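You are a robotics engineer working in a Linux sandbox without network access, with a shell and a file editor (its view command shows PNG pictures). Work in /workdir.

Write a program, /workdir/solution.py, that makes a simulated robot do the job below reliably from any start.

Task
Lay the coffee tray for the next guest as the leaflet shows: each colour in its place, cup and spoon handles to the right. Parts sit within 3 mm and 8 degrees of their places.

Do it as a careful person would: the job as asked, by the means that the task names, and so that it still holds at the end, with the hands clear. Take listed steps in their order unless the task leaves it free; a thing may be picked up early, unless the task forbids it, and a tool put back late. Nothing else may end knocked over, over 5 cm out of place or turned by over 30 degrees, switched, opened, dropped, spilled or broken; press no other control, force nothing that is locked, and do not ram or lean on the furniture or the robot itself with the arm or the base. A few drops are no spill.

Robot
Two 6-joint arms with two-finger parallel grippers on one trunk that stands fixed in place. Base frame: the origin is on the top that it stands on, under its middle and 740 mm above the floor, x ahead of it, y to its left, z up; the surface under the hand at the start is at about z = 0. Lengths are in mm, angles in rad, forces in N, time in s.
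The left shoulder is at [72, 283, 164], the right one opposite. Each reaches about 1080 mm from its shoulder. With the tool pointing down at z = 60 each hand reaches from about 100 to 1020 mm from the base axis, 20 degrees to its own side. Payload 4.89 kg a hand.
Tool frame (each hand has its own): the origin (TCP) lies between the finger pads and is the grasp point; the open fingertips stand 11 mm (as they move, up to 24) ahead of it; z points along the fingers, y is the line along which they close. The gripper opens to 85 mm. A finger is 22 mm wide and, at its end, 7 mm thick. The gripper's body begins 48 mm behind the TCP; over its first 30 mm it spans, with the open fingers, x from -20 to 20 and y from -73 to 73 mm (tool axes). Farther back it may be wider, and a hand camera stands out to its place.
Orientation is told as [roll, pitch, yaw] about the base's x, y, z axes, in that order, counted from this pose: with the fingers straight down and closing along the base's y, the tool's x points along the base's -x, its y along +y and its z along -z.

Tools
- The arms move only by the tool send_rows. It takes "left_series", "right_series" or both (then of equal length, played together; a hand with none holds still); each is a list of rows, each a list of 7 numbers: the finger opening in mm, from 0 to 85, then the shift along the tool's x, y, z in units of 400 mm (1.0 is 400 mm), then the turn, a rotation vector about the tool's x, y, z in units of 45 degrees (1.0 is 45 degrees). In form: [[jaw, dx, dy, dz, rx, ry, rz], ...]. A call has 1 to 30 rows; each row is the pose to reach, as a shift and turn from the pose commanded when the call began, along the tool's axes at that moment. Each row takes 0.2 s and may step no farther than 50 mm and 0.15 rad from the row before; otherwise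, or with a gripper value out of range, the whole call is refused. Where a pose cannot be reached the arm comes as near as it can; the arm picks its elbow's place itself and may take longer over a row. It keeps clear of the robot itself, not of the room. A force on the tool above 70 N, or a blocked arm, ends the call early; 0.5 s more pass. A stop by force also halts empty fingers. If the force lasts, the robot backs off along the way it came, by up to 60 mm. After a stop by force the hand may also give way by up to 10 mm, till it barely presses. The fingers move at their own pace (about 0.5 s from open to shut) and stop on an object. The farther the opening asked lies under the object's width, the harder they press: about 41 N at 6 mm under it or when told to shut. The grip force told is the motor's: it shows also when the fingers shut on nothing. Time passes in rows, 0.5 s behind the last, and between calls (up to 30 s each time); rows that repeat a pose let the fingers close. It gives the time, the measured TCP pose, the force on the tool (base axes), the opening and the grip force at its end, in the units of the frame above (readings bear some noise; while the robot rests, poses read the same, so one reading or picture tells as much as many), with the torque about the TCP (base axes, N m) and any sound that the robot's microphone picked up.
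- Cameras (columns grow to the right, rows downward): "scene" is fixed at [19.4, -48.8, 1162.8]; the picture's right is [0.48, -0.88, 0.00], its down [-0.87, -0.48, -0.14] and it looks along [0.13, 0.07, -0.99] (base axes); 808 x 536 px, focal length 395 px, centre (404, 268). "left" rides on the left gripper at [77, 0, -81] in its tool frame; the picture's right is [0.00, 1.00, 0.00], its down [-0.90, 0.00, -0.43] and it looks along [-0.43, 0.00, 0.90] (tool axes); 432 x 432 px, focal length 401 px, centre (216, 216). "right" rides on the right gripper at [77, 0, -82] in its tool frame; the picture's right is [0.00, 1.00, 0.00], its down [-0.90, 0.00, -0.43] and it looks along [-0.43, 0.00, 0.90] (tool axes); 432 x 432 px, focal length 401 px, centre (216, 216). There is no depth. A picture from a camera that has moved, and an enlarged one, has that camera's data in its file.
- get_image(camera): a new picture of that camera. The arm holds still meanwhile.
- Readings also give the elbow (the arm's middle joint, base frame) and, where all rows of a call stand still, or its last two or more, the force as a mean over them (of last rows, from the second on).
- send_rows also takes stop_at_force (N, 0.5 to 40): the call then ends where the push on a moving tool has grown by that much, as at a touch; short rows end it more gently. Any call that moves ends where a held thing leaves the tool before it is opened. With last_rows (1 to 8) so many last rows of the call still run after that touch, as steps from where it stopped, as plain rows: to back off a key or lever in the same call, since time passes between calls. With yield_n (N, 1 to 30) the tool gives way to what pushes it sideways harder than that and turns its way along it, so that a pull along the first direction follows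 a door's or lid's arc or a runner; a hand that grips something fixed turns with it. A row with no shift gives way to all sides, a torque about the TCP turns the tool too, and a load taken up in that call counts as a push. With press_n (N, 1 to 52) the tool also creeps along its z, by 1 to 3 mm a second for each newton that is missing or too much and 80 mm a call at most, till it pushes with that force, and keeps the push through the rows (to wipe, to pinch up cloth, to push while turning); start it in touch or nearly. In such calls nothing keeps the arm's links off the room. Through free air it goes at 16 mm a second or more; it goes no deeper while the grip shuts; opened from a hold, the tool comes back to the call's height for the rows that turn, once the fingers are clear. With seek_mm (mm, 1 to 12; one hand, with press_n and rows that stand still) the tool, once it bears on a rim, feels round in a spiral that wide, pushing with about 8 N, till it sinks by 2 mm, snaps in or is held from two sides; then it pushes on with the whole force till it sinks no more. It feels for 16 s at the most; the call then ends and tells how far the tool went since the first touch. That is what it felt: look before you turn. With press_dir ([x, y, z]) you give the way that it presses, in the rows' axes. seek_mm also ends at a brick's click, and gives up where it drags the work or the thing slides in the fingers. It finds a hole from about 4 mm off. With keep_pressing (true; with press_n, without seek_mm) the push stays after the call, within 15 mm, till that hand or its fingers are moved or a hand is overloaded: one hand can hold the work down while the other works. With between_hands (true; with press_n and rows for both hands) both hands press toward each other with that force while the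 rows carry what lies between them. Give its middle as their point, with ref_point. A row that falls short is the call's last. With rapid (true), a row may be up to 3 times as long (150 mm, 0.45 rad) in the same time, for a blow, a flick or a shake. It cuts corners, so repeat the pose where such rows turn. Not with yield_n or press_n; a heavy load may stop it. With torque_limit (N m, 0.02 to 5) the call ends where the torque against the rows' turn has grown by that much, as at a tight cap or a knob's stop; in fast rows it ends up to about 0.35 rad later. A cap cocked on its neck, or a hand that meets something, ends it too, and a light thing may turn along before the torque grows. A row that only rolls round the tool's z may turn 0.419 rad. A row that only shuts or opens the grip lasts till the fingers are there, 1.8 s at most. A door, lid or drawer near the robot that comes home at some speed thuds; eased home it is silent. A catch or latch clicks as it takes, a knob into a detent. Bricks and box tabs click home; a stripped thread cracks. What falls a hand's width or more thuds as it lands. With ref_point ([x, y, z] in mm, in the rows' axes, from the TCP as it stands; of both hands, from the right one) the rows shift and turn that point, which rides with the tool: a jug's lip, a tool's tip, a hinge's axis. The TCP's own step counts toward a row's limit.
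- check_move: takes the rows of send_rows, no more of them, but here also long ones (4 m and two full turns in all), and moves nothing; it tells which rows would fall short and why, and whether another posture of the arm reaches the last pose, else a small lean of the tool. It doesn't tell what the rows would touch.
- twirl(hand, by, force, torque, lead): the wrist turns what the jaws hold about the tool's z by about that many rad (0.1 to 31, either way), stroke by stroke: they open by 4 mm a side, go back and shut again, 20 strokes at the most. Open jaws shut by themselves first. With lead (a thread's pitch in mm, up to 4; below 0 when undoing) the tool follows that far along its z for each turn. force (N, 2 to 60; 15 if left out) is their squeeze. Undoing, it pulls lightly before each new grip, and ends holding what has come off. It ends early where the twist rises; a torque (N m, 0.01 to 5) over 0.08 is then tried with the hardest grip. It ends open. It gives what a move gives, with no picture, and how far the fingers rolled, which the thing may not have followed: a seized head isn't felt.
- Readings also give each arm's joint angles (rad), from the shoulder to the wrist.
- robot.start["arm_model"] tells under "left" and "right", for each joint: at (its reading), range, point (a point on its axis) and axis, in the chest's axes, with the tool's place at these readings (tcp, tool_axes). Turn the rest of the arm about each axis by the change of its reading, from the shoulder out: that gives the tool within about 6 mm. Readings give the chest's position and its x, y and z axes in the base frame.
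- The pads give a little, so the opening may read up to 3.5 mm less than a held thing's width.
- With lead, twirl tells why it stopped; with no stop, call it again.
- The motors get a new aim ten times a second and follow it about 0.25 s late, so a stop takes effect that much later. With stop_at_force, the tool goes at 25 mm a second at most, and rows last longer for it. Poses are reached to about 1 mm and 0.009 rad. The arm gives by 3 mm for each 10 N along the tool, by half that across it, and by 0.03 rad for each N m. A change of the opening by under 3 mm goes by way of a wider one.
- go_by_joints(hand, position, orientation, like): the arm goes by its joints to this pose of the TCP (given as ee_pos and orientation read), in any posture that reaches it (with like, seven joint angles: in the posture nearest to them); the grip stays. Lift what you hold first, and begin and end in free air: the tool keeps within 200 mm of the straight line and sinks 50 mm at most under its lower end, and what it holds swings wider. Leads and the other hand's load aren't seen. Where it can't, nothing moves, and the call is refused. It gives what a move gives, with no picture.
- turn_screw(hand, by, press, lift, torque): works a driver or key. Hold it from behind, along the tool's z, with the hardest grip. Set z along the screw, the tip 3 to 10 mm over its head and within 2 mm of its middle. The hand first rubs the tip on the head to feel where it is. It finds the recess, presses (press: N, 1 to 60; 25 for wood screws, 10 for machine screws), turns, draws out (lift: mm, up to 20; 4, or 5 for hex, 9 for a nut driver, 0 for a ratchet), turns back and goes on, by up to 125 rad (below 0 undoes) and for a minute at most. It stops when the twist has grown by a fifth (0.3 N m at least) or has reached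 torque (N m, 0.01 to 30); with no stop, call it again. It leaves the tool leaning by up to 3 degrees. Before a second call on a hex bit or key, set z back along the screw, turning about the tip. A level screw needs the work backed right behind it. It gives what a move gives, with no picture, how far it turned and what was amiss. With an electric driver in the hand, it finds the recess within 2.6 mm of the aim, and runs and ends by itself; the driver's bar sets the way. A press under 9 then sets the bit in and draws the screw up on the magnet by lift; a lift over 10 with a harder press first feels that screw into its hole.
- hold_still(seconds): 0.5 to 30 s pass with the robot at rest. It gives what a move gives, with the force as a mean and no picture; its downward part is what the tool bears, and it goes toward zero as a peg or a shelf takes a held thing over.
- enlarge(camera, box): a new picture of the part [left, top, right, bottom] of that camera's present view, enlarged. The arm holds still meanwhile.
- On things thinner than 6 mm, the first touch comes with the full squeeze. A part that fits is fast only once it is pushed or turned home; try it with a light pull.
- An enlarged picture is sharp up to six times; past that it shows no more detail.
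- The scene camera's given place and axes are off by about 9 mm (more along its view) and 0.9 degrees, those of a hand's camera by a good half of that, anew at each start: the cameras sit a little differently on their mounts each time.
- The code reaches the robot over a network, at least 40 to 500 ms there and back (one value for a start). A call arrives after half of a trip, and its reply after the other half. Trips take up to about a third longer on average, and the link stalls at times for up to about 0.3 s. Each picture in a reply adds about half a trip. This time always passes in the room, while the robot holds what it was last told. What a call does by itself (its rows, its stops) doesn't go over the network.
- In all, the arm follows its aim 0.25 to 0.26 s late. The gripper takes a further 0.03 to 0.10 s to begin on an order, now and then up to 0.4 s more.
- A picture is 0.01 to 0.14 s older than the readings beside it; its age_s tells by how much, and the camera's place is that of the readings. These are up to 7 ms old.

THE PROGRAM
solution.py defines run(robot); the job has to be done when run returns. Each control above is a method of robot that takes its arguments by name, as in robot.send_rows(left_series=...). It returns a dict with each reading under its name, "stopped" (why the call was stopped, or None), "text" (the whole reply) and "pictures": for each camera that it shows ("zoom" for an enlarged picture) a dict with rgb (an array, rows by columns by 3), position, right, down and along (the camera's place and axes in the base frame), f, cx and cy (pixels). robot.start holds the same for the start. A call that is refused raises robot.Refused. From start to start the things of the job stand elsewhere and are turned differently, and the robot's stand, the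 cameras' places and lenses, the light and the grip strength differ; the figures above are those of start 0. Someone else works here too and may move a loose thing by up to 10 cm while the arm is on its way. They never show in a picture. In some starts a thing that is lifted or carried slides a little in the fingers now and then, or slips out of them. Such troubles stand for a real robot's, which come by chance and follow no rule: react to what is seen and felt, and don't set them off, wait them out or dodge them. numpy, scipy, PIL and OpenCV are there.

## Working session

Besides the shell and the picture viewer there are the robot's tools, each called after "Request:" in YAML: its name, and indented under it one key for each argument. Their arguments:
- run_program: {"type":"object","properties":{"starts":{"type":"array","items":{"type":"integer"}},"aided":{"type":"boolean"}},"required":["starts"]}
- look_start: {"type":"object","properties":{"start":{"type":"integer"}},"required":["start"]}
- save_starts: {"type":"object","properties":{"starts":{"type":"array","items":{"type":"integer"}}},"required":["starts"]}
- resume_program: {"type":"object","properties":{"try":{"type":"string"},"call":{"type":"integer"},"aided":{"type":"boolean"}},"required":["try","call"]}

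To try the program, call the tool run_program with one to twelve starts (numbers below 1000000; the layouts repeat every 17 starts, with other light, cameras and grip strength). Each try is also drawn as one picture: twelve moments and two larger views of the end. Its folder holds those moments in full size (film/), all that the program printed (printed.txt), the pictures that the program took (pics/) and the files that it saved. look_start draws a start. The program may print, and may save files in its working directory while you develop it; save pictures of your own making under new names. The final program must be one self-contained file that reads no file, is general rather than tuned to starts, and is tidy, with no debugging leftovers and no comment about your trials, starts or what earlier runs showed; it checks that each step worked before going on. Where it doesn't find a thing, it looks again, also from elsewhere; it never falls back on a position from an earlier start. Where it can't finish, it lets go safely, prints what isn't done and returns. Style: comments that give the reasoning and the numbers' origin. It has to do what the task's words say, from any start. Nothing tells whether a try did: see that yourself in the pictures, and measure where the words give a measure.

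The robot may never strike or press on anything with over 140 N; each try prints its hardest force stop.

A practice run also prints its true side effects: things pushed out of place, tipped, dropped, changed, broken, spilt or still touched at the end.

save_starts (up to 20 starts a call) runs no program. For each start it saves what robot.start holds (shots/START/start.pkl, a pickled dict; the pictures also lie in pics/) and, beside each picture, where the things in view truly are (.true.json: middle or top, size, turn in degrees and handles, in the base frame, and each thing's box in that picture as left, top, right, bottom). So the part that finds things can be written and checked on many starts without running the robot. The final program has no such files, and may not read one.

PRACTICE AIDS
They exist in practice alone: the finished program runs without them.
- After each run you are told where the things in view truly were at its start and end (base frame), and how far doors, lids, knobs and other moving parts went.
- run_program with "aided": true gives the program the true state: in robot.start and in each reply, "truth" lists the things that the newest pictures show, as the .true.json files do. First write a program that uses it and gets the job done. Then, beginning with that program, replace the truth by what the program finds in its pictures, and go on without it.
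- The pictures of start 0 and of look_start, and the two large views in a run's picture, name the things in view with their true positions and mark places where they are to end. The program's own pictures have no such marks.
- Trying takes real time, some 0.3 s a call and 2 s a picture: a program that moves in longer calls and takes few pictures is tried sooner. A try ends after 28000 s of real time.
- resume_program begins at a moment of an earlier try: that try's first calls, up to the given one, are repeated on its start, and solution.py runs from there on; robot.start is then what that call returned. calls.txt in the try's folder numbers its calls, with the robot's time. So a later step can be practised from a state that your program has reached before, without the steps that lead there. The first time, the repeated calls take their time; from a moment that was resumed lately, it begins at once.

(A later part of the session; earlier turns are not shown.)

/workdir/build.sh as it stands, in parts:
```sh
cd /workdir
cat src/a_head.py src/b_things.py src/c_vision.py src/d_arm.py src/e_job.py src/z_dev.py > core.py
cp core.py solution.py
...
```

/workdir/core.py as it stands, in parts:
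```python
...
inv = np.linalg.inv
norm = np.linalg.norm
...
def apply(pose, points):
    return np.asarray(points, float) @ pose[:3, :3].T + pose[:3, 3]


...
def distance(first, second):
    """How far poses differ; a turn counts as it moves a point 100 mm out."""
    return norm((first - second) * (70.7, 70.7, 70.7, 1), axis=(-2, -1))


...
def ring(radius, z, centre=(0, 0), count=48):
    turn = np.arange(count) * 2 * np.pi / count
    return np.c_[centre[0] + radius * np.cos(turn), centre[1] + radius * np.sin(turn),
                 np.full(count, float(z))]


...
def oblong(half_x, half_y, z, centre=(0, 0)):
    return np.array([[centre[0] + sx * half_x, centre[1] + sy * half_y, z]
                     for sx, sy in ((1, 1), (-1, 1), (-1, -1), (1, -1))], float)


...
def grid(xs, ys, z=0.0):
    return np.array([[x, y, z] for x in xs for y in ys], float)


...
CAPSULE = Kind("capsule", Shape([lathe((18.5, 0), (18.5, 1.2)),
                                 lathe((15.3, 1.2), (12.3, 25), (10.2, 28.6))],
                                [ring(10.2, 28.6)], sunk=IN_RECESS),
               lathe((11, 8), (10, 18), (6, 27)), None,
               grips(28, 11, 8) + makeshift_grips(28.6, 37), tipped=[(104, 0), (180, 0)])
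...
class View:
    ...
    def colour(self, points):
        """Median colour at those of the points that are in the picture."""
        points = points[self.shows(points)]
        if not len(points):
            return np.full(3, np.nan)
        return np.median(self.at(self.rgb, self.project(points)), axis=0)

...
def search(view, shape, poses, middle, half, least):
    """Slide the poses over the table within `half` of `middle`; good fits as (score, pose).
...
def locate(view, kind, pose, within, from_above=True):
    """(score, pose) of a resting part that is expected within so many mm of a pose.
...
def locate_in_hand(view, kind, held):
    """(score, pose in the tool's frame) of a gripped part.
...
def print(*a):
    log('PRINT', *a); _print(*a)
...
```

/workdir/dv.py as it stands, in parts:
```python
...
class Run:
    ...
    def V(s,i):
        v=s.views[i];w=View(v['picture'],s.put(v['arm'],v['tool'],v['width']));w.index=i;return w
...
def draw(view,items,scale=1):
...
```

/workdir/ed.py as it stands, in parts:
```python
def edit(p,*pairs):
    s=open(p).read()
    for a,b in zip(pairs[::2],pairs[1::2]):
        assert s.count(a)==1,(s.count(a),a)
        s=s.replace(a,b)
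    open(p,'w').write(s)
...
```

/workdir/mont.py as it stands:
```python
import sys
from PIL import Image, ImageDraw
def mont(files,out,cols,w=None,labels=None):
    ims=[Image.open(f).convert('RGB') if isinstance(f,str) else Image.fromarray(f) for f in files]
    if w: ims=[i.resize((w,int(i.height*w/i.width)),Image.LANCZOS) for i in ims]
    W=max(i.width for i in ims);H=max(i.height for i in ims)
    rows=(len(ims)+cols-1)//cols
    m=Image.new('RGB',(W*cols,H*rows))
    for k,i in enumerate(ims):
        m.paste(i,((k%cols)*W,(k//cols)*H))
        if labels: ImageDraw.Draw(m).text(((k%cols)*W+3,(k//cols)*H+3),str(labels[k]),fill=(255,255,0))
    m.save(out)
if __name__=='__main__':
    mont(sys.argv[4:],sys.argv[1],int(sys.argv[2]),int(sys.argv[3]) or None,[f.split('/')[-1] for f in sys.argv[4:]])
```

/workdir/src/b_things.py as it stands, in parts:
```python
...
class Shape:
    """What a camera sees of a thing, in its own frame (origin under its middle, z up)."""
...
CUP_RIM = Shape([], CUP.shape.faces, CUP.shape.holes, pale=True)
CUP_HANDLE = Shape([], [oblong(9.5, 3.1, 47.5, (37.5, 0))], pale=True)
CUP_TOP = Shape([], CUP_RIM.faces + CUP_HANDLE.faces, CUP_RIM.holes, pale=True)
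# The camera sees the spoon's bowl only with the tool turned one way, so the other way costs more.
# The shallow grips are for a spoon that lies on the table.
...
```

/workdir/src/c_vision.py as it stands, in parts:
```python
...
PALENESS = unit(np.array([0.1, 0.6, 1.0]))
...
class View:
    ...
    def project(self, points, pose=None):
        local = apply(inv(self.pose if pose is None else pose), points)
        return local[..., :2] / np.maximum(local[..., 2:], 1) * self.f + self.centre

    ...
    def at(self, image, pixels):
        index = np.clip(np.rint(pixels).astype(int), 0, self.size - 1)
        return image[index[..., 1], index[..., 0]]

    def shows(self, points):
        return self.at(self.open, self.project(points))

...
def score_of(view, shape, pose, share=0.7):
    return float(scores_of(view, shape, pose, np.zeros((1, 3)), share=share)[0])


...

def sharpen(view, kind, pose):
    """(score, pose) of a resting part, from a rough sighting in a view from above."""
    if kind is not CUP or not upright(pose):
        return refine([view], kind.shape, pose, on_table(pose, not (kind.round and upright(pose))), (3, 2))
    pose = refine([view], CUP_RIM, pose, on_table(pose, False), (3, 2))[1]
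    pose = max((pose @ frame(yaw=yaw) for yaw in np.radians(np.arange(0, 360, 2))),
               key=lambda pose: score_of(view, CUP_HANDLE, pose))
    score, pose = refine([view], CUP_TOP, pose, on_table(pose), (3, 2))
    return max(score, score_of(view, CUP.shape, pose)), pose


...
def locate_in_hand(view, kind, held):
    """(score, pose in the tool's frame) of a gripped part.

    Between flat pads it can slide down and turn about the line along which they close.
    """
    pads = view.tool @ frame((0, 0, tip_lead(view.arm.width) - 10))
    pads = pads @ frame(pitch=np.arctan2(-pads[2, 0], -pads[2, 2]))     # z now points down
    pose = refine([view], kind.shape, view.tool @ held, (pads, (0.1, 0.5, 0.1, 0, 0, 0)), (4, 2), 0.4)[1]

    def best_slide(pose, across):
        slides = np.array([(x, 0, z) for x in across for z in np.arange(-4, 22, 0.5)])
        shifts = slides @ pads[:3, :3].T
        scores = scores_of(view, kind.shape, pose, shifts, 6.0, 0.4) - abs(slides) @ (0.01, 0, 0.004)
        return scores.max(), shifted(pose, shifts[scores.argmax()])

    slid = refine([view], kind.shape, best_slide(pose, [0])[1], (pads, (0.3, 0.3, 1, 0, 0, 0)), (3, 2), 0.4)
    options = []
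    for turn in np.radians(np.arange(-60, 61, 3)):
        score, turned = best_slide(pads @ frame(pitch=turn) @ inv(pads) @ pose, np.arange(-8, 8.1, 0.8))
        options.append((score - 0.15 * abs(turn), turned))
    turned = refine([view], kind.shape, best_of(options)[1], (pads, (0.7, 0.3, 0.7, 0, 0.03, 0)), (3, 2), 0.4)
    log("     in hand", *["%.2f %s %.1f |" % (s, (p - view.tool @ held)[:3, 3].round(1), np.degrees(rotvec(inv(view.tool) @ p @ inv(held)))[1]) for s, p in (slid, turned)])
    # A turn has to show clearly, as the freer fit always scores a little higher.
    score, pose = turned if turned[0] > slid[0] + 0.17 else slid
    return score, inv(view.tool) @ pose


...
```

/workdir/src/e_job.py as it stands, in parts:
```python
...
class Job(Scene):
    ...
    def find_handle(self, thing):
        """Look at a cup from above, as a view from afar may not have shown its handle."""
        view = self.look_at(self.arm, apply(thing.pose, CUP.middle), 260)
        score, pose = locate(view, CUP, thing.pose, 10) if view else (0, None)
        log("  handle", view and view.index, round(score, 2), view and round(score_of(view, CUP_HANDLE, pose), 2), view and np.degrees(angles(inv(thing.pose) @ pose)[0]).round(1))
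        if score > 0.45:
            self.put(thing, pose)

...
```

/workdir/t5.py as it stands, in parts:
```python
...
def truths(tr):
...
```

View /workdir/v/m.png

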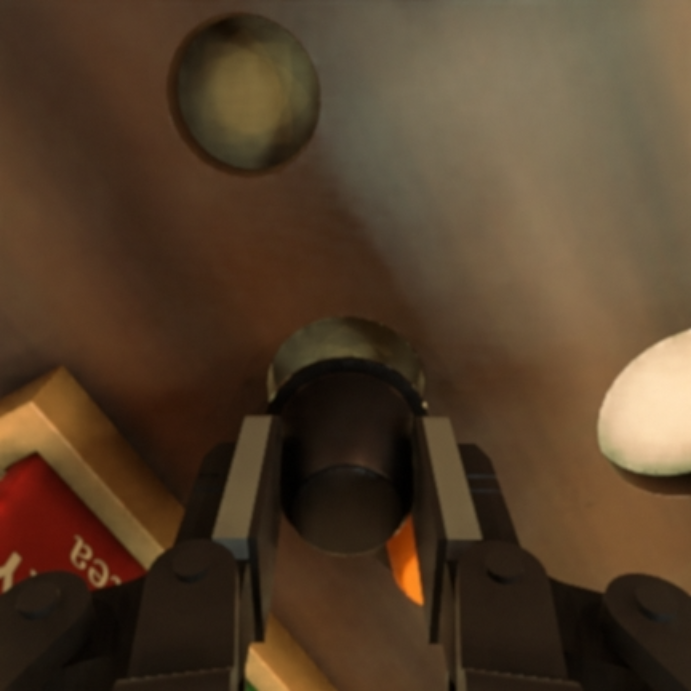

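```bash
cd /workdir && cat > t55.py <<'EOF'
import re,glob
for f in sorted(glob.glob('runs/0[12]*/dev.txt')):
    if f<'runs/014': continue
    L=open(f).read().split('\n');cur=''
    for i,l in enumerate(L):
        if '== ' in l: cur=l.split('== ')[1]
        m=re.search(r'in hand ([\d.-]+) (\[.*?\]) (\S+) \| ([\d.-]+) (\[.*?\]) (\S+)',l)
        if m and float(m[4])>float(m[1])+0.15:
            nxt=[re.sub(' +',' ',x[7:]) for x in L[i+1:i+9] if re.search('down|seek \[',x)]
            t=re.search('TRUE-est (\[.*?\]).*tilt (\S+)',L[i+1])
            print(f[5:16],cur,L[i+1].split()[2],re.sub(' +',' ',l[19:]),t.groups() if t else '',nxt)
EOF
python3 t55.py 2>/dev/null | cut -c1-230
cat > t56.py <<'EOF'
from dv import *
r=Run('runs/024_start32');V=r.V(73)
print([c[1] for c in r.calls[236:248]])
g=[g for g in CAPSULE.grips if abs(g.cost-12*np.radians(8))<1e-6]
ims=[]
for G in g[:2]:
    h=inv(G.pose);s,p=locate_in_hand(V,CAPSULE,h)
    for q in (h,p): ims.append(draw(V,[(CAPSULE.shape,V.tool@q,'')],3)[500:1100,400:900])
mont(ims,'v/m.png',4,w=380)
EOF
python3 t56.py
```

```text
014_start2/ tea packet 3 54  0.47 [0.3 0.2 0. ] 0.0 | 0.83 [0.2 0.2 5.1] 0.0 | 0.86 [0.2 0.2 5.1] 0.2 | ('[ 0.7 -0.1  0.5]', '0') [' down True [-0.4 -1.16 0.04]']
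014_start2/ capsule 4 74  0.32 [-0. -0.4 -0. ] -0.0 | 0.65 [-5.2 -0.2 11. ] -0.0 | 0.73 [2.2 0.2 5.2] 6.2 | ('[-0.7  0.7  4.7]', '0') [' down False [ 0.61 0.12 -2.8 ]']
014_start2/ cup 2 129  0.19 [-0.1 -0.2 -0.1] -0.1 | 0.75 [ 0. -0.2 14.7] -0.3 | 0.75 [-0.1 -0.2 14.8] -0.4 | ('[-1.2 -0.  -0. ]', '0') [' down True [0.5 0.9 2.51]']
014_start3/ capsule 4 57  0.45 [ 1.6 -0.3 0.1] 0.0 | 0.90 [-1.3 -0.2 5.8] 0.1 | 0.91 [-1.1 -0.2 6.1] 1.8 | ('[-0.8 -1.3  2.8]', '0') [' down True [0.29 0.61 6.88]', ' seek [ 0.39 1.21 -3.12]']
014_start4/ capsule 4 55  0.63 [-0.8 0.1 -0. ] -0.0 | 0.84 [-1.7 0.3 1.9] -0.0 | 0.88 [-1. 0.2 -1.1] -6.2 | ('[ 0.1 -0.6  1.7]', '0') [' down True [-0.17 1.4 7.62]', ' seek [ 0.73 0.8 -2.38]']
014_start4/ capsule 4 59  0.70 [-1.3 -0.1 -0. ] -0.0 | 0.86 [-2.6 -0.2 2.2] -0.0 | 0.83 [-2.3 -0.1 3.9] 6.2 | ('[-0.5 -0.8  2.5]', '0') [' down True [-0.3 1.49 7.78]', ' seek [ 0.9 0.79 -2.42]']
016_start2/ capsule 4 76  0.49 [-0.9 0.4 -0.2] 0.0 | 0.80 [ 0.2 2.1 -2.2] -0.3 | ('[ 0.5 -1.6  2.5]', '0') [' down True [ 0.52 -0.93 7.32]', ' seek [ 0.82 0.07 -2.58] stopped in row 3 (right hand): it sank and bears again, or is h
016_start4/ capsule 4 55  0.59 [-0.4 0.3 -0.7] 0.0 | 0.77 [ 0.7 1.5 -1.7] -2.1 | ('[ 0.9 -0.3  2. ]', '1') [' down True [-0.12 2.05 8.28]', ' seek [-0.12 1.25 -2.02] stopped in row 3 (right hand): it sank and bears again, or is he
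017_start1/ capsule 4 51  0.50 [ 0.6 -0.3 0.8] -0.0 | 0.78 [ 2.3 2.9 -1.9] -0.5 | ('[-1.5 -1.6  2.8]', '0') [' down True [0.58 0.44 7.2 ]', ' seek [-0.22 2.24 -2.4 ] stopped in row 3 (right hand): it sank and bears again, or is he
017_start1/ cup 2 69  0.40 [ 0.5 -0.1 2.5] 0.0 | 0.56 [ 0.5 -1.8 -0.7] 0.5 | ('[-1.1 -0.5 -3.1]', '2') [' down True [ 0.76 -0.43 3.13]']
019_start9/ tea packet 1 28  0.74 [ 0.2 -0.2 0.5] 0.0 | 0.90 [ 0.4 -1. -0.3] -0.1 | ('[-0.4 -0.7 -0.4]', '0') [' down True [ 0.62 -1.47 18.22]', ' seek [1.32 0.33 0.62] stopped in row 3 (right hand): it sank and bears again, or is
020_start3/ tea packet 1 37  0.46 [-0.1 -0. -3.6] -0.0 | 0.78 [-0.1 4.8 -6.2] -2.9 | ('[-0.7  6.2 -4.1]', '92') [' down True [-1.81 -0.25 17.64]', ' seek [-0.11 -2.05 15.84] None']
020_start3/ tea packet 1 40  0.40 [ 0. -0. 1.6] 0.0 | 0.83 [-0. 2.2 0.5] -2.0 | ('[-1.   5.3 -4.6]', '92') [' down True [ 0.09 0.07 17.05]', ' seek [-0.11 3.77 15.45] None', ' set down [137.1 138.9 73.6] 0']
020_start3/ spoon 1 226  0.74 [-0. -0.2 -0.5] 0.0 | 0.91 [0.2 0.6 1.1] 0.3 | ('[0.3 0.8 0.5]', '0') [' down True [-0.31 -0.88 -0.94]']
023_start12 capsule 2 42  0.57 [ 0.4 -0.6 1.4] 0.0 | 0.75 [ 0.1 -1.5 3.1] 1.8 |  [' down False [-0.37 -0.01 -2.65]']
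023_start12 spoon 2 80  0.72 [-0.2 -0.1 0.7] 0.0 | 0.90 [-0.1 1.3 1.9] -0.5 |  [' down True [-0.64 0. 1.37]']
024_start16 capsule 4 44  0.65 [ 0.3 -0.4 -0.2] 0.0 | 0.83 [ 1.7 0.9 -1.5] -1.1 |  [' down True [ 0.04 0.07 -1.83]']
024_start32 capsule 4 73  0.47 [-0.3 -0. -0.3] 0.0 | 0.70 [ 1. 2.1 -2.1] -2.1 |  [' down True [-0.31 0.22 7.14]', ' seek [3.39 5.22 2.04]']
   0.0 PRINT ['send_rows', 'send_rows', 'send_rows', 'send_rows', 'check_move', 'send_rows', 'get_image', 'send_rows', 'send_rows', 'send_rows', 'send_rows', 'send_rows']
['send_rows', 'send_rows', 'send_rows', 'send_rows', 'check_move', 'send_rows', 'get_image', 'send_rows', 'send_rows', 'send_rows', 'send_rows', 'send_rows']
   0.0      in hand 0.57 [-0.1 -0.   0.7] -0.0 | 0.73 [-0.4 -0.2 -1.4] 6.1 |
   0.0      in hand 0.41 [-0.2  0.1  0.9] 0.0 | 0.71 [ 2.5  4.9 -1.9] -9.4 |
```

View /workdir/v/m.png

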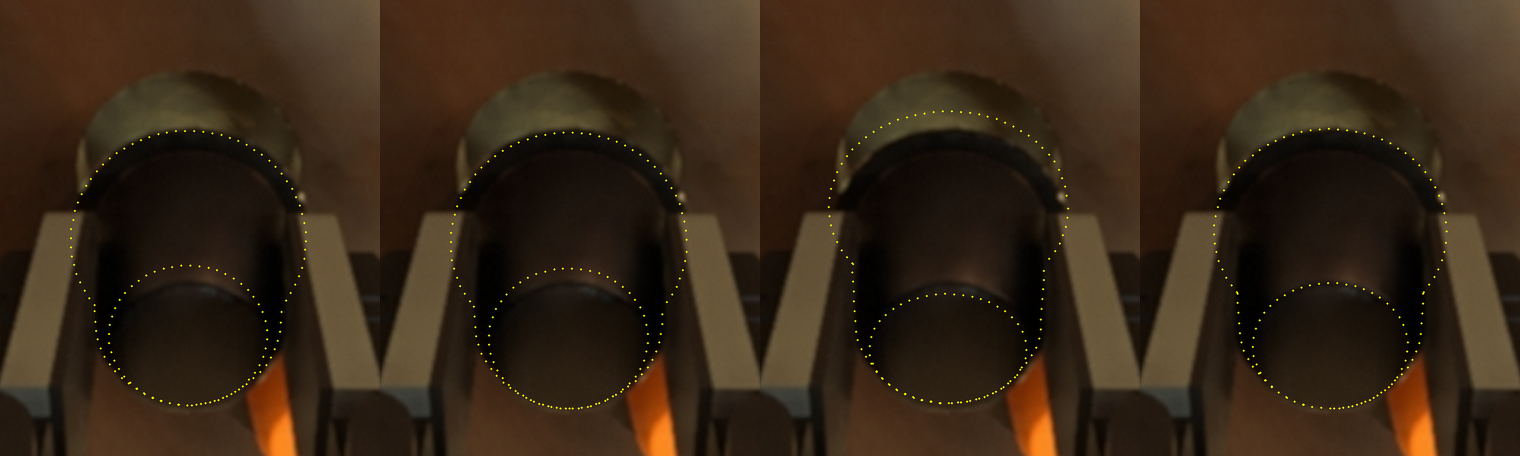

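```bash
cd /workdir && cat > t57.py <<'EOF'
from t5 import *
import builtins,core
P=builtins.print
core.log=lambda *a:None
data=[]
for d in ['014_start2','014_start3','014_start4','014_start5','016_start2','016_start4','017_start1','017_start6','017_start7','017_start8','019_start9']:
    r=Run('runs/'+d)
    for i,v in enumerate(r.views):
        if not v['truth'] or v['tray'] is None: continue
        who='held' if v['caller'][-2]=='insert' else 'close' if v['caller'][-2]=='close_in' else None
        if not who: continue
        caps=[p for k,p in truths(v['truth']) if k is CAPSULE and norm(p[:2,3]-v['tool'][:2,3])<22 and (p[2,3]>25)==(who=='held')]
        if not caps or who=='held' and not 24<v['width']<30: continue
        V=r.V(i);V.arm=type('A',(),dict(mount=V.arm.mount,width=v['width']))
        data.append((who,V,caps[0],V.colour(apply(caps[0],CAPSULE.patch))))
P(len(data))
for rad,z in ((10.2,28.6),(9.6,28.6),(9.2,28.6),(8.8,28.6),(8.4,28.6),(None,0)):
    CAPSULE.shape.faces=[ring(rad,z)] if rad else []
    for who in('close','held'):
      for dark in (False,True):
        E=[];S=[]
        for w,V,p,c in data:
            if w!=who or (np.ptp(c)<22 and c.max()<70)!=dark: continue
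            if who=='held': s,q=locate_in_hand(V,CAPSULE,inv(V.tool)@p);q=V.tool@q
            else: s,q=locate(V,CAPSULE,p,10,False)
            E.append(V.tool[:3,:3].T@(q-p)[:3,3]);S.append(s)
        E=np.array(E);P(rad,who,'dark' if dark else 'col ',len(E),'score %.2f min %.2f'%(np.mean(S),min(S)),'bias',E.mean(0),'rms',np.sqrt((E**2).mean(0)),'max',abs(E).max(0))
EOF
timeout 570 python3 t57.py
```

```text
78
10.2 close col  23 score 0.85 min 0.75 bias [ 0.59 -0.03  0.03] rms [0.87 0.63 0.09] max [1.78 1.38 0.31]
10.2 close dark 7 score 0.86 min 0.82 bias [ 0.64  0.04 -0.03] rms [0.79 0.54 0.09] max [1.4  1.02 0.24]
10.2 held col  34 score 0.74 min 0.65 bias [0.   0.06 0.59] rms [0.22 0.56 0.91] max [0.47 1.52 2.78]
10.2 held dark 14 score 0.74 min 0.67 bias [-0.28  0.13  1.36] rms [0.48 0.61 1.64] max [1.54 1.33 2.49]
9.6 close col  23 score 0.77 min 0.70 bias [ 0.39 -0.02  0.04] rms [0.75 0.63 0.11] max [1.38 1.26 0.32]
9.6 close dark 7 score 0.82 min 0.78 bias [0.13 0.04 0.  ] rms [0.46 0.52 0.  ] max [0.94 0.92 0.01]
9.6 held col  34 score 0.62 min 0.56 bias [0.02 0.07 0.36] rms [0.2  0.48 0.79] max [0.45 1.03 2.43]
9.6 held dark 14 score 0.63 min 0.55 bias [0.05 0.1  0.75] rms [0.42 0.52 1.29] max [1.45 0.94 2.22]
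9.2 close col  23 score 0.71 min 0.63 bias [ 0.4  -0.04  0.05] rms [0.75 0.61 0.1 ] max [1.37 1.28 0.3 ]
9.2 close dark 7 score 0.75 min 0.72 bias [0.11 0.04 0.  ] rms [0.46 0.52 0.01] max [0.94 0.92 0.03]
9.2 held col  34 score 0.56 min 0.49 bias [0.05 0.08 0.28] rms [0.22 0.46 0.83] max [0.47 1.04 2.6 ]
9.2 held dark 14 score 0.55 min 0.50 bias [-0.07  0.03  0.87] rms [0.16 0.55 1.23] max [0.39 1.   2.34]
8.8 close col  23 score 0.66 min 0.59 bias [ 0.39 -0.01  0.04] rms [0.77 0.62 0.11] max [1.37 1.24 0.33]
8.8 close dark 7 score 0.69 min 0.65 bias [0.12 0.05 0.  ] rms [0.47 0.52 0.01] max [0.95 0.94 0.04]
8.8 held col  34 score 0.52 min 0.46 bias [-0.04  0.09  0.56] rms [0.23 0.46 0.98] max [0.59 1.07 3.33]
8.8 held dark 14 score 0.50 min 0.44 bias [-0.35  0.16  1.33] rms [0.87 0.51 2.08] max [3.15 0.87 5.67]
8.4 close col  23 score 0.64 min 0.59 bias [ 0.4  -0.02  0.04] rms [0.77 0.61 0.11] max [1.37 1.23 0.33]
8.4 close dark 7 score 0.66 min 0.62 bias [0.12 0.04 0.  ] rms [0.47 0.52 0.01] max [0.95 0.94 0.03]
8.4 held col  34 score 0.49 min 0.41 bias [-0.08  0.06  0.61] rms [0.25 0.44 1.04] max [0.72 1.03 2.79]
8.4 held dark 14 score 0.48 min 0.40 bias [-0.37  0.1   1.28] rms [0.82 0.51 1.85] max [2.93 1.1  4.45]
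None close col  23 score 0.90 min 0.84 bias [ 0.38 -0.02  0.04] rms [0.74 0.62 0.1 ] max [1.37 1.23 0.32]
None close dark 7 score 0.93 min 0.90 bias [0.13 0.04 0.  ] rms [0.47 0.52 0.01] max [0.96 0.94 0.03]
None held col  34 score 0.84 min 0.77 bias [-0.08  0.11  0.69] rms [0.23 0.52 1.03] max [0.63 1.46 2.79]
None held dark 14 score 0.80 min 0.71 bias [-0.38  0.13  1.47] rms [0.67 0.53 1.77] max [2.29 1.01 3.75]
```

```bash
cd /workdir && cat > x7.py <<'EOF'
from ed import *
edit('src/c_vision.py',
'''    # A turn has to show clearly, as the freer fit always scores a little higher.
    score, pose = turned if turned[0] > slid[0] + 0.17 else slid
''','''    # A turn has to show clearly: the freer fit always scores a little higher, and wanders by a few
    # mm along the line of sight.
    score, pose = turned if turned[0] > slid[0] + 0.17 and distance(turned[1], slid[1]) > 6 else slid
''',
'''def sharpen(view, kind, pose):''','''def handle_contrast(view, cup):
    """How much paler the top of a cup's handle is than what lies to either side of it."""
    strips = apply(cup, grid(np.arange(31, 44), (-6, -4.5, -2, 0, 2, 4.5, 6), 49)).reshape(-1, 7, 3)
    tones = view.at(view.tones, view.project(strips)) @ PALENESS
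    beside = np.maximum(tones[:, :2].mean(1), tones[:, 5:].mean(1))
    return ((tones[:, 2:5].mean(1) - beside) * view.shows(strips).all(1)).mean()


def sharpen(view, kind, pose):''',
'''               key=lambda pose: score_of(view, CUP_HANDLE, pose))''','''               key=lambda pose: handle_contrast(view, pose))''')
edit('src/b_things.py',
'''CUP_HANDLE = Shape([], [oblong(9.5, 3.1, 47.5, (37.5, 0))], pale=True)
CUP_TOP = Shape([], CUP_RIM.faces + CUP_HANDLE.faces, CUP_RIM.holes, pale=True)
''','''CUP_TOP = Shape([], CUP_RIM.faces + [oblong(9.5, 3.1, 47.5, (37.5, 0))], CUP_RIM.holes, pale=True)
''')
edit('src/e_job.py','round(score_of(view, CUP_HANDLE, pose), 2)','round(handle_contrast(view, pose), 2)')
EOF
python3 x7.py && sh build.sh
```

```text
(no output)
```

Request:
run_program:
  starts: [101,102,103,104,105,106,107,108,109,110,111,112]

```text
start 101: the program ran to its end; ended at 644 s after 395 calls; force stops 0; side effects: none; picture: runs/025_start101/film.png
truly, at the start (base frame, mm): tea packet middle [378.0, -340.0, 38.0], turned -90.0 degrees; tea packet middle [423.0, -340.0, 38.0], turned -90.0 degrees; tea packet middle [333.0, -340.0, 38.0], turned -90.0 degrees; coffee capsule middle [528.0, -348.0, 15.0], turned 94.0 degrees; coffee capsule middle [115.0, -250.0, 15.0], turned 127.0 degrees; coffee capsule middle [244.0, -258.0, 15.0], turned 38.0 degrees; coffee capsule middle [99.0, -41.0, 15.0], turned -7.0 degrees; milk pot middle [236.0, -429.0, 14.0], turned 97.0 degrees; milk pot middle [391.0, -471.0, 14.0], turned -93.0 degrees; sugar pot middle [161.0, 155.0, 22.0], turned 85.0 degrees; sugar pot lid middle [528.0, 342.0, 14.0], turned -156.0 degrees; espresso cup middle [394.0, 253.0, 28.0], turned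 86.0 degrees; espresso cup middle [392.0, 376.0, 28.0], turned -56.0 degrees; espresso spoon middle [257.0, 263.0, 15.0], turned -90.0 degrees; espresso spoon middle [293.0, 263.0, 15.0], turned -90.0 degrees; leaflet middle [592.0, 25.0, 133.0], turned -92.0 degrees
truly, at the end (base frame, mm): coffee capsule middle [367.0, -27.0, 24.0], turned -68.0 degrees; milk pot middle [352.0, -94.0, 23.0], turned 126.0 degrees; milk pot middle [353.0, -150.0, 23.0], turned -33.0 degrees; sugar pot middle [421.0, -134.0, 31.0], turned 100.0 degrees; sugar pot lid middle [421.0, -134.0, 60.0], turned 157.0 degrees; espresso cup middle [293.0, 13.0, 37.0], turned -90.0 degrees; espresso spoon middle [304.0, -116.0, 28.0], turned -90.0 degrees; espresso spoon middle [271.0, -116.0, 28.0], turned -90.0 degrees
The tray is laid.
real 1045 cpu 105 views 81

start 102: the program ran to its end; ended at 690 s after 399 calls; force stops 0; side effects: none; picture: runs/025_start102/film.png
truly, at the start (base frame, mm): tea packet middle [328.0, -240.0, 38.0], turned -90.0 degrees; tea packet middle [373.0, -240.0, 38.0], turned -90.0 degrees; tea packet middle [283.0, -240.0, 38.0], turned -90.0 degrees; coffee capsule middle [3.0, -271.0, 15.0], turned -12.0 degrees; coffee capsule middle [194.0, -186.0, 15.0], turned 5.0 degrees; coffee capsule middle [389.0, -139.0, 15.0], turned -18.0 degrees; milk pot middle [316.0, -344.0, 14.0], turned -136.0 degrees; sugar pot middle [3.0, 207.0, 22.0], turned -48.0 degrees; sugar pot lid middle [454.0, 467.0, 14.0], turned -20.0 degrees; espresso cup middle [401.0, 358.0, 28.0], turned -53.0 degrees; espresso cup middle [343.0, 495.0, 28.0], turned 109.0 degrees; espresso spoon middle [207.0, 363.0, 15.0], turned -90.0 degrees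; espresso spoon middle [243.0, 363.0, 15.0], turned -90.0 degrees; leaflet middle [584.0, 119.0, 133.0], turned -90.0 degrees; coffee tray middle [306.0, 90.0, 19.0], turned -90.0 degrees
truly, at the end (base frame, mm): tea packet middle [388.0, 216.0, 52.0], turned -90.0 degrees; tea packet middle [387.0, 143.0, 52.0], turned -90.0 degrees; tea packet middle [387.0, 72.0, 52.0], turned -91.0 degrees; coffee capsule middle [318.0, 176.0, 24.0], turned -61.0 degrees; coffee capsule middle [319.0, 124.0, 24.0], turned 4.0 degrees; coffee capsule middle [318.0, 72.0, 24.0], turned -3.0 degrees; milk pot middle [302.0, -51.0, 23.0], turned -58.0 degrees; milk pot middle [303.0, 4.0, 23.0], turned -105.0 degrees; sugar pot middle [370.0, -36.0, 31.0], turned -6.0 degrees; sugar pot lid middle [370.0, -36.0, 60.0], turned -80.0 degrees; espresso cup middle [243.0, 113.0, 37.0], turned -90.0 degrees; espresso cup middle [245.0, 208.0, 37.0], turned -90.0 degrees; espresso spoon middle [253.0, -18.0, 28.0], turned -90.0 degrees; espresso spoon middle [220.0, -17.0, 28.0], turned -90.0 degrees; light bulb middle [228.0, 825.0, 36.0], turned -90.0 degrees; opal tube middle [348.0, 825.0, 45.0], turned -90.0 degrees
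The tray is laid.
real 1113 cpu 107 views 80

start 103: the program ran to its end; ended at 650 s after 403 calls; force stops 0; side effects: none; picture: runs/025_start103/film.png
truly, at the start (base frame, mm): tea packet middle [328.0, -340.0, 38.0], turned -90.0 degrees; tea packet middle [373.0, -340.0, 38.0], turned -90.0 degrees; tea packet middle [283.0, -340.0, 38.0], turned -90.0 degrees; coffee capsule middle [347.0, -257.0, 15.0], turned -38.0 degrees; coffee capsule middle [465.0, -417.0, 15.0], turned 7.0 degrees; coffee capsule middle [417.0, -299.0, 15.0], turned -156.0 degrees; coffee capsule middle [219.0, -371.0, 15.0], turned -98.0 degrees; milk pot middle [209.0, -257.0, 14.0], turned -86.0 degrees; sugar pot middle [279.0, 373.0, 22.0], turned 167.0 degrees; sugar pot lid middle [12.0, 144.0, 14.0], turned 40.0 degrees; espresso cup middle [343.0, 260.0, 28.0], turned 77.0 degrees; espresso cup middle [473.0, 261.0, 28.0], turned -30.0 degrees; espresso spoon middle [207.0, 263.0, 15.0], turned -90.0 degrees; espresso spoon middle [243.0, 263.0, 15.0], turned -90.0 degrees; leaflet middle [573.0, -24.0, 133.0], turned -88.0 degrees; coffee tray middle [306.0, -10.0, 19.0], turned -90.0 degrees
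truly, at the end (base frame, mm): tea packet middle [388.0, 41.0, 52.0], turned -90.0 degrees; tea packet middle [387.0, -30.0, 52.0], turned -90.0 degrees; coffee capsule middle [319.0, 126.0, 24.0], turned -8.0 degrees; coffee capsule middle [318.0, 74.0, 24.0], turned 67.0 degrees; coffee capsule middle [317.0, 22.0, 24.0], turned -110.0 degrees; coffee capsule middle [317.0, -30.0, 24.0], turned -24.0 degrees; milk pot middle [302.0, -98.0, 23.0], turned -86.0 degrees; milk pot middle [301.0, -154.0, 23.0], turned 137.0 degrees; sugar pot middle [370.0, -139.0, 31.0], turned 121.0 degrees; sugar pot lid middle [370.0, -139.0, 60.0], turned 85.0 degrees; espresso cup middle [243.0, 105.0, 37.0], turned -91.0 degrees; espresso cup middle [243.0, 10.0, 37.0], turned -90.0 degrees; espresso spoon middle [252.0, -120.0, 28.0], turned -90.0 degrees; espresso spoon middle [218.0, -119.0, 28.0], turned -90.0 degrees; opal tube middle [348.0, 725.0, 45.0], turned -90.0 degrees
The tray is laid.
real 1071 cpu 112 views 86

start 104: the program ran to its end; ended at 817 s after 452 calls; force stops 0; side effects: none; picture: runs/025_start104/film.png
truly, at the start (base frame, mm): tea packet middle [378.0, -290.0, 38.0], turned -90.0 degrees; tea packet middle [423.0, -290.0, 38.0], turned -90.0 degrees; tea packet middle [333.0, -290.0, 38.0], turned -90.0 degrees; coffee capsule middle [419.0, -428.0, 15.0], turned 133.0 degrees; coffee capsule middle [165.0, 100.0, 15.0], turned -138.0 degrees; coffee capsule middle [573.0, -304.0, 15.0], turned -171.0 degrees; milk pot middle [285.0, -364.0, 14.0], turned 129.0 degrees; milk pot middle [257.0, -230.0, 14.0], turned 4.0 degrees; sugar pot middle [75.0, 299.0, 22.0], turned 38.0 degrees; sugar pot lid middle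 [263.0, 449.0, 14.0], turned -103.0 degrees; espresso cup middle [363.0, 282.0, 28.0], turned -86.0 degrees; espresso cup middle [400.0, 417.0, 28.0], turned -123.0 degrees; espresso spoon middle [257.0, 313.0, 15.0], turned -90.0 degrees; espresso spoon middle [293.0, 313.0, 15.0], turned -90.0 degrees; leaflet middle [629.0, -14.0, 133.0], turned -88.0 degrees; coffee tray middle [356.0, 40.0, 19.0], turned -90.0 degrees
truly, at the end (base frame, mm): tea packet middle [437.0, 167.0, 52.0], turned -90.0 degrees; tea packet middle [438.0, 95.0, 52.0], turned -90.0 degrees; tea packet middle [437.0, 25.0, 52.0], turned -90.0 degrees; coffee capsule middle [369.0, 181.0, 24.0], turned -167.0 degrees; coffee capsule middle [368.0, 128.0, 24.0], turned -172.0 degrees; coffee capsule middle [367.0, 77.0, 24.0], turned -108.0 degrees; coffee capsule middle [368.0, 25.0, 24.0], turned -126.0 degrees; milk pot middle [354.0, -45.0, 23.0], turned 159.0 degrees; milk pot middle [354.0, -100.0, 23.0], turned 4.0 degrees; sugar pot middle [421.0, -85.0, 31.0], turned 38.0 degrees; sugar pot lid middle [421.0, -84.0, 60.0], turned -178.0 degrees; espresso cup middle [294.0, 64.0, 37.0], turned -90.0 degrees; espresso cup middle [294.0, 159.0, 37.0], turned -90.0 degrees; espresso spoon middle [271.0, -67.0, 28.0], turned -90.0 degrees; espresso spoon middle [304.0, -66.0, 28.0], turned -90.0 degrees
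The tray is laid.
real 1237 cpu 150 views 97

start 105: the program ran to its end; ended at 190 s after 99 calls; force stops 0; side effects: none; picture: runs/025_start105/film.png
truly, at the start (base frame, mm): tea packet middle [378.0, -290.0, 38.0], turned -90.0 degrees; tea packet middle [423.0, -290.0, 38.0], turned -90.0 degrees; tea packet middle [333.0, -290.0, 38.0], turned -90.0 degrees; coffee capsule middle [532.0, -224.0, 15.0], turned 125.0 degrees; coffee capsule middle [128.0, 11.0, 15.0], turned -22.0 degrees; coffee capsule middle [236.0, -226.0, 15.0], turned -161.0 degrees; coffee capsule middle [521.0, -302.0, 15.0], turned -22.0 degrees; milk pot middle [235.0, -340.0, 14.0], turned 134.0 degrees; milk pot middle [490.0, -406.0, 14.0], turned -155.0 degrees; sugar pot middle [574.0, 305.0, 22.0], turned -6.0 degrees; sugar pot lid middle [478.0, 370.0, 14.0], turned -106.0 degrees; espresso cup middle [369.0, 354.0, 28.0], turned 77.0 degrees; espresso cup middle [460.0, 469.0, 28.0], turned 129.0 degrees; espresso spoon middle [257.0, 313.0, 15.0], turned -90.0 degrees; espresso spoon middle [293.0, 313.0, 15.0], turned -90.0 degrees; leaflet middle [626.0, 42.0, 133.0], turned -90.0 degrees
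truly, at the end (base frame, mm): tea packet middle [378.0, -290.0, 38.0], turned -90.0 degrees; tea packet middle [423.0, -290.0, 38.0], turned -90.0 degrees; coffee capsule middle [532.0, -224.0, 15.0], turned 125.0 degrees; coffee capsule middle [128.0, 11.0, 15.0], turned -22.0 degrees; coffee capsule middle [521.0, -302.0, 15.0], turned -22.0 degrees; milk pot middle [490.0, -406.0, 14.0], turned -155.0 degrees; sugar pot middle [574.0, 305.0, 22.0], turned -6.0 degrees; sugar pot lid middle [478.0, 370.0, 14.0], turned -106.0 degrees; espresso cup middle [369.0, 354.0, 28.0], turned 77.0 degrees; espresso cup middle [460.0, 469.0, 28.0], turned 129.0 degrees; espresso spoon middle [257.0, 313.0, 15.0], turned -90.0 degrees; espresso spoon middle [293.0, 313.0, 15.0], turned -90.0 degrees; light bulb middle [278.0, 775.0, 36.0], turned -90.0 degrees
Interrupted: neither camera could be calibrated on the tray.
Not done: tea packet 1 (it was not found).
Not done: tea packet 2 (it was not found).
Not done: tea packet 3 (it was not found).
Not done: capsule 1 (it was not found).
Not done: capsule 2 (it was not found).
Not done: capsule 3 (it was not found).
Not done: capsule 4 (it was not found).
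Not done: milk pot 1 (it was not found).
Not done: milk pot 2 (it was not found).
Not done: sugar pot (it was not found).
Not done: lid (the sugar pot is not in its place).
Not done: cup 1 (it was not found).
Not done: cup 2 (it was not found).
Not done: spoon 1 (it was not found).
Not done: spoon 2 (it was not found).
real 257 cpu 38 views 31

start 106: the program ran to its end; ended at 675 s after 406 calls; force stops 0; side effects: none; picture: runs/025_start106/film.png
truly, at the start (base frame, mm): tea packet middle [378.0, -340.0, 38.0], turned -90.0 degrees; tea packet middle [423.0, -340.0, 38.0], turned -90.0 degrees; tea packet middle [333.0, -340.0, 38.0], turned -90.0 degrees; coffee capsule middle [342.0, -488.0, 15.0], turned -27.0 degrees; coffee capsule middle [196.0, -312.0, 15.0], turned 18.0 degrees; coffee capsule middle [518.0, -348.0, 15.0], turned 32.0 degrees; milk pot middle [134.0, -226.0, 14.0], turned 133.0 degrees; milk pot middle [286.0, -259.0, 14.0], turned -98.0 degrees; sugar pot middle [552.0, 282.0, 22.0], turned -5.0 degrees; sugar pot lid middle [394.0, 343.0, 14.0], turned -11.0 degrees; espresso cup middle [280.0, 395.0, 28.0], turned -45.0 degrees; espresso spoon middle [257.0, 263.0, 15.0], turned -90.0 degrees; espresso spoon middle [293.0, 263.0, 15.0], turned -90.0 degrees; leaflet middle [604.0, 9.0, 133.0], turned -86.0 degrees; coffee tray middle [356.0, -10.0, 19.0], turned -90.0 degrees
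truly, at the end (base frame, mm): tea packet middle [439.0, 45.0, 52.0], turned -90.0 degrees; tea packet middle [439.0, -27.0, 52.0], turned -90.0 degrees; coffee capsule middle [369.0, 77.0, 24.0], turned 49.0 degrees; coffee capsule middle [369.0, 25.0, 24.0], turned 62.0 degrees; coffee capsule middle [369.0, -26.0, 24.0], turned 62.0 degrees; milk pot middle [353.0, -152.0, 23.0], turned 103.0 degrees; milk pot middle [355.0, -96.0, 23.0], turned -83.0 degrees; sugar pot middle [423.0, -137.0, 31.0], turned -16.0 degrees; sugar pot lid middle [423.0, -136.0, 60.0], turned -57.0 degrees; espresso cup middle [295.0, 13.0, 37.0], turned -90.0 degrees; espresso cup middle [296.0, 108.0, 37.0], turned -90.0 degrees; espresso spoon middle [304.0, -117.0, 28.0], turned -90.0 degrees; espresso spoon middle [271.0, -117.0, 28.0], turned -91.0 degrees; light bulb middle [278.0, 725.0, 36.0], turned -90.0 degrees
The tray is laid.
real 1101 cpu 112 views 83

start 107: the program ran to its end; ended at 691 s after 404 calls; force stops 0; side effects: none; picture: runs/025_start107/film.png
truly, at the start (base frame, mm): tea packet middle [378.0, -290.0, 38.0], turned -90.0 degrees; tea packet middle [423.0, -290.0, 38.0], turned -90.0 degrees; tea packet middle [333.0, -290.0, 38.0], turned -90.0 degrees; coffee capsule middle [419.0, -212.0, 15.0], turned -19.0 degrees; coffee capsule middle [139.0, -90.0, 15.0], turned 168.0 degrees; coffee capsule middle [154.0, -156.0, 15.0], turned 84.0 degrees; coffee capsule middle [137.0, -307.0, 15.0], turned -89.0 degrees; milk pot middle [196.0, -254.0, 14.0], turned -164.0 degrees; milk pot middle [414.0, -414.0, 14.0], turned -176.0 degrees; sugar pot middle [147.0, 149.0, 22.0], turned -96.0 degrees; sugar pot lid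 middle [512.0, 274.0, 14.0], turned -20.0 degrees; espresso cup middle [434.0, 338.0, 28.0], turned -95.0 degrees; espresso cup middle [368.0, 450.0, 28.0], turned -108.0 degrees; espresso spoon middle [257.0, 313.0, 15.0], turned -90.0 degrees; espresso spoon middle [293.0, 313.0, 15.0], turned -90.0 degrees; leaflet middle [602.0, -22.0, 133.0], turned -85.0 degrees
truly, at the end (base frame, mm): coffee capsule middle [370.0, 22.0, 24.0], turned -75.0 degrees; milk pot middle [354.0, -47.0, 23.0], turned -165.0 degrees; milk pot middle [354.0, -101.0, 23.0], turned -147.0 degrees; sugar pot middle [422.0, -86.0, 31.0], turned -82.0 degrees; sugar pot lid middle [422.0, -86.0, 60.0], turned -66.0 degrees; espresso cup middle [295.0, 63.0, 37.0], turned -90.0 degrees; espresso spoon middle [272.0, -68.0, 28.0], turned -91.0 degrees; espresso spoon middle [304.0, -67.0, 28.0], turned -90.0 degrees
The tray is laid.
real 1085 cpu 107 views 86

start 108: the program ran to its end; ended at 955 s after 499 calls; force stops 0; side effects: none; picture: runs/025_start108/film.png
truly, at the start (base frame, mm): tea packet middle [328.0, -290.0, 38.0], turned -90.0 degrees; tea packet middle [373.0, -290.0, 38.0], turned -90.0 degrees; tea packet middle [283.0, -290.0, 38.0], turned -90.0 degrees; coffee capsule middle [309.0, -429.0, 15.0], turned 147.0 degrees; coffee capsule middle [213.0, -231.0, 15.0], turned -139.0 degrees; coffee capsule middle [134.0, 31.0, 15.0], turned -110.0 degrees; coffee capsule middle [385.0, -200.0, 15.0], turned -34.0 degrees; milk pot middle [581.0, -216.0, 14.0], turned -65.0 degrees; sugar pot middle [428.0, 286.0, 22.0], turned -110.0 degrees; sugar pot lid middle [556.0, 364.0, 14.0], turned -155.0 degrees; espresso cup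 middle [321.0, 330.0, 28.0], turned 26.0 degrees; espresso cup middle [358.0, 452.0, 28.0], turned -105.0 degrees; espresso spoon middle [207.0, 313.0, 15.0], turned -90.0 degrees; espresso spoon middle [243.0, 313.0, 15.0], turned -90.0 degrees; leaflet middle [580.0, 46.0, 133.0], turned -90.0 degrees; coffee tray middle [306.0, 40.0, 19.0], turned -90.0 degrees
truly, at the end (base frame, mm): coffee capsule middle [319.0, 129.0, 24.0], turned -95.0 degrees; coffee capsule middle [319.0, 24.0, 24.0], turned -4.0 degrees; milk pot middle [304.0, -45.0, 23.0], turned 41.0 degrees; milk pot middle [303.0, -100.0, 23.0], turned -64.0 degrees; sugar pot middle [372.0, -85.0, 31.0], turned -155.0 degrees; sugar pot lid middle [372.0, -84.0, 60.0], turned 145.0 degrees; espresso cup middle [245.0, 65.0, 37.0], turned -90.0 degrees; espresso spoon middle [221.0, -66.0, 28.0], turned -90.0 degrees; espresso spoon middle [254.0, -66.0, 28.0], turned -90.0 degrees
The tray is laid.
real 1489 cpu 237 views 108

start 109: the program ran to its end; ended at 652 s after 394 calls; force stops 0; side effects: none; picture: runs/025_start109/film.png
truly, at the start (base frame, mm): tea packet middle [378.0, -290.0, 38.0], turned -90.0 degrees; tea packet middle [423.0, -290.0, 38.0], turned -90.0 degrees; tea packet middle [333.0, -290.0, 38.0], turned -90.0 degrees; coffee capsule middle [179.0, -119.0, 15.0], turned 27.0 degrees; coffee capsule middle [92.0, -162.0, 15.0], turned -157.0 degrees; coffee capsule middle [444.0, -199.0, 15.0], turned -79.0 degrees; coffee capsule middle [522.0, -304.0, 15.0], turned 85.0 degrees; milk pot middle [103.0, -250.0, 14.0], turned -39.0 degrees; milk pot middle [435.0, -394.0, 14.0], turned -68.0 degrees; sugar pot middle [185.0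, 200.0, 22.0], turned 5.0 degrees; sugar pot lid middle [238.0, 427.0, 14.0], turned -6.0 degrees; espresso cup middle [399.0, 322.0, 28.0], turned 57.0 degrees; espresso cup middle [525.0, 454.0, 28.0], turned -160.0 degrees; espresso spoon middle [257.0, 313.0, 15.0], turned -90.0 degrees; espresso spoon middle [293.0, 313.0, 15.0], turned -90.0 degrees; leaflet middle [610.0, 113.0, 133.0], turned -92.0 degrees
truly, at the end (base frame, mm): tea packet middle [438.0, 168.0, 52.0], turned -90.0 degrees; tea packet middle [439.0, 95.0, 52.0], turned -89.0 degrees; tea packet middle [439.0, 23.0, 52.0], turned -91.0 degrees; coffee capsule middle [368.0, 179.0, 24.0], turned 11.0 degrees; coffee capsule middle [369.0, 127.0, 24.0], turned 173.0 degrees; coffee capsule middle [369.0, 76.0, 24.0], turned -49.0 degrees; coffee capsule middle [368.0, 23.0, 24.0], turned 130.0 degrees; milk pot middle [354.0, -100.0, 23.0], turned -84.0 degrees; milk pot middle [354.0, -45.0, 23.0], turned -24.0 degrees; sugar pot middle [423.0, -86.0, 31.0], turned 6.0 degrees; sugar pot lid middle [424.0, -86.0, 60.0], turned -51.0 degrees; espresso cup middle [294.0, 159.0, 37.0], turned -90.0 degrees; espresso cup middle [295.0, 64.0, 37.0], turned -90.0 degrees; espresso spoon middle [303.0, -66.0, 28.0], turned -90.0 degrees; espresso spoon middle [272.0, -67.0, 28.0], turned -90.0 degrees; light bulb middle [278.0, 775.0, 36.0], turned -90.0 degrees
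The tray is laid.
real 1025 cpu 98 views 80

start 110: the program ran to its end; ended at 729 s after 415 calls; force stops 0; side effects: none; picture: runs/025_start110/film.png
truly, at the start (base frame, mm): tea packet middle [378.0, -240.0, 38.0], turned -90.0 degrees; tea packet middle [423.0, -240.0, 38.0], turned -90.0 degrees; tea packet middle [333.0, -240.0, 38.0], turned -90.0 degrees; coffee capsule middle [264.0, -243.0, 15.0], turned -34.0 degrees; coffee capsule middle [81.0, -223.0, 15.0], turned 38.0 degrees; coffee capsule middle [519.0, -211.0, 15.0], turned 68.0 degrees; coffee capsule middle [238.0, -360.0, 15.0], turned -116.0 degrees; milk pot middle [239.0, -171.0, 14.0], turned -148.0 degrees; milk pot middle [166.0, -78.0, 14.0], turned 22.0 degrees; sugar pot middle [475.0, 355.0, 22.0], turned -70.0 degrees; sugar pot lid middle [295.0, 489.0, 14.0], turned 172.0 degrees; espresso cup middle [379.0, 404.0, 28.0], turned 97.0 degrees; espresso cup middle [533.0, 490.0, 28.0], turned 1.0 degrees; espresso spoon middle [257.0, 363.0, 15.0], turned -90.0 degrees; espresso spoon middle [293.0, 363.0, 15.0], turned -90.0 degrees; leaflet middle [629.0, 52.0, 133.0], turned -90.0 degrees
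truly, at the end (base frame, mm): tea packet middle [438.0, 217.0, 52.0], turned -90.0 degrees; tea packet middle [438.0, 147.0, 52.0], turned -90.0 degrees; tea packet middle [438.0, 73.0, 52.0], turned -89.0 degrees; coffee capsule middle [369.0, 230.0, 24.0], turned -18.0 degrees; coffee capsule middle [368.0, 179.0, 24.0], turned 37.0 degrees; coffee capsule middle [368.0, 126.0, 24.0], turned 98.0 degrees; coffee capsule middle [368.0, 73.0, 24.0], turned -26.0 degrees; milk pot middle [353.0, -51.0, 23.0], turned -164.0 degrees; milk pot middle [354.0, 4.0, 23.0], turned -10.0 degrees; sugar pot middle [421.0, -36.0, 31.0], turned -100.0 degrees; sugar pot lid middle [421.0, -36.0, 60.0], turned 112.0 degrees; espresso cup middle [294.0, 114.0, 37.0], turned -90.0 degrees; espresso cup middle [294.0, 209.0, 37.0], turned -90.0 degrees; espresso spoon middle [304.0, -16.0, 28.0], turned -90.0 degrees; espresso spoon middle [271.0, -16.0, 28.0], turned -90.0 degrees
The tray is laid.
real 1146 cpu 125 views 94

start 111: the program ran to its end; ended at 779 s after 452 calls; force stops 0; side effects: none; picture: runs/025_start111/film.png
truly, at the start (base frame, mm): tea packet middle [328.0, -840.0, 38.0], turned -90.0 degrees; tea packet middle [373.0, -840.0, 38.0], turned -90.0 degrees; tea packet middle [283.0, -840.0, 38.0], turned -90.0 degrees; coffee capsule middle [245.0, -1016.0, 15.0], turned 65.0 degrees; coffee capsule middle [322.0, -955.0, 15.0], turned -126.0 degrees; coffee capsule middle [463.0, -925.0, 15.0], turned 43.0 degrees; coffee capsule middle [466.0, -815.0, 15.0], turned -25.0 degrees; milk pot middle [59.0, -609.0, 14.0], turned 112.0 degrees; milk pot middle [59.0, -849.0, 14.0], turned 112.0 degrees; sugar pot middle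 [69.0, -228.0, 22.0], turned 51.0 degrees; sugar pot lid middle [565.0, -170.0, 14.0], turned 20.0 degrees; espresso cup middle [330.0, -265.0, 28.0], turned -88.0 degrees; espresso spoon middle [243.0, -237.0, 15.0], turned -90.0 degrees; lamp shade middle [388.0, 75.0, 54.0], turned -90.0 degrees; opal tube middle [348.0, 225.0, 45.0], turned -90.0 degrees; studded top middle [228.0, 135.0, 22.0], turned -90.0 degrees
truly, at the end (base frame, mm): tea packet middle [386.0, -380.0, 52.0], turned -90.0 degrees; tea packet middle [387.0, -451.0, 52.0], turned -90.0 degrees; tea packet middle [387.0, -524.0, 52.0], turned -90.0 degrees; coffee capsule middle [316.0, -367.0, 24.0], turned 137.0 degrees; coffee capsule middle [316.0, -420.0, 24.0], turned -111.0 degrees; coffee capsule middle [316.0, -472.0, 24.0], turned 43.0 degrees; coffee capsule middle [317.0, -524.0, 24.0], turned -25.0 degrees; milk pot middle [302.0, -648.0, 23.0], turned 83.0 degrees; milk pot middle [302.0, -592.0, 23.0], turned 171.0 degrees; sugar pot middle [371.0, -632.0, 31.0], turned -67.0 degrees; sugar pot lid middle [371.0, -631.0, 60.0], turned -41.0 degrees; espresso cup middle [243.0, -483.0, 37.0], turned -88.0 degrees; espresso cup middle [242.0, -388.0, 37.0], turned -89.0 degrees; espresso spoon middle [219.0, -614.0, 28.0], turned -90.0 degrees; espresso spoon middle [253.0, -614.0, 28.0], turned -90.0 degrees
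The tray is laid.
real 1259 cpu 140 views 95

start 112: the program ran to its end; ended at 735 s after 394 calls; force stops 0; side effects: none; picture: runs/025_start112/film.png
truly, at the start (base frame, mm): coffee capsule middle [10.0, -213.0, 15.0], turned 18.0 degrees; coffee capsule middle [495.0, -373.0, 15.0], turned 106.0 degrees; coffee capsule middle [215.0, -394.0, 15.0], turned -17.0 degrees; milk pot middle [435.0, -247.0, 14.0], turned -14.0 degrees; milk pot middle [535.0, -282.0, 14.0], turned -84.0 degrees; sugar pot middle [214.0, 429.0, 22.0], turned -111.0 degrees; sugar pot lid middle [570.0, 367.0, 14.0], turned -107.0 degrees; espresso cup middle [326.0, 233.0, 28.0], turned -88.0 degrees; espresso cup middle [325.0, 354.0, 28.0], turned -64.0 degrees; espresso spoon middle [207.0, 263.0, 15.0], turned -90.0 degrees; espresso spoon middle [243.0, 263.0, 15.0], turned -90.0 degrees; leaflet middle [551.0, 38.0, 133.0], turned -86.0 degrees
truly, at the end (base frame, mm): tea packet middle [387.0, -26.0, 52.0], turned -90.0 degrees; coffee capsule middle [318.0, 79.0, 24.0], turned 166.0 degrees; coffee capsule middle [318.0, 26.0, 24.0], turned -90.0 degrees; coffee capsule middle [318.0, -26.0, 24.0], turned 58.0 degrees; milk pot middle [303.0, -150.0, 23.0], turned 1.0 degrees; milk pot middle [302.0, -95.0, 23.0], turned -55.0 degrees; sugar pot middle [372.0, -136.0, 31.0], turned -138.0 degrees; sugar pot lid middle [372.0, -136.0, 60.0], turned -167.0 degrees; espresso cup middle [244.0, 13.0, 37.0], turned -90.0 degrees; espresso cup middle [244.0, 109.0, 37.0], turned -90.0 degrees; espresso spoon middle [220.0, -116.0, 28.0], turned -90.0 degrees; espresso spoon middle [254.0, -116.0, 28.0], turned -90.0 degrees; light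 bulb middle [228.0, 725.0, 36.0], turned -90.0 degrees; opal tube middle [348.0, 725.0, 45.0], turned -90.0 degrees
The tray is laid.
real 1127 cpu 108 views 79
```

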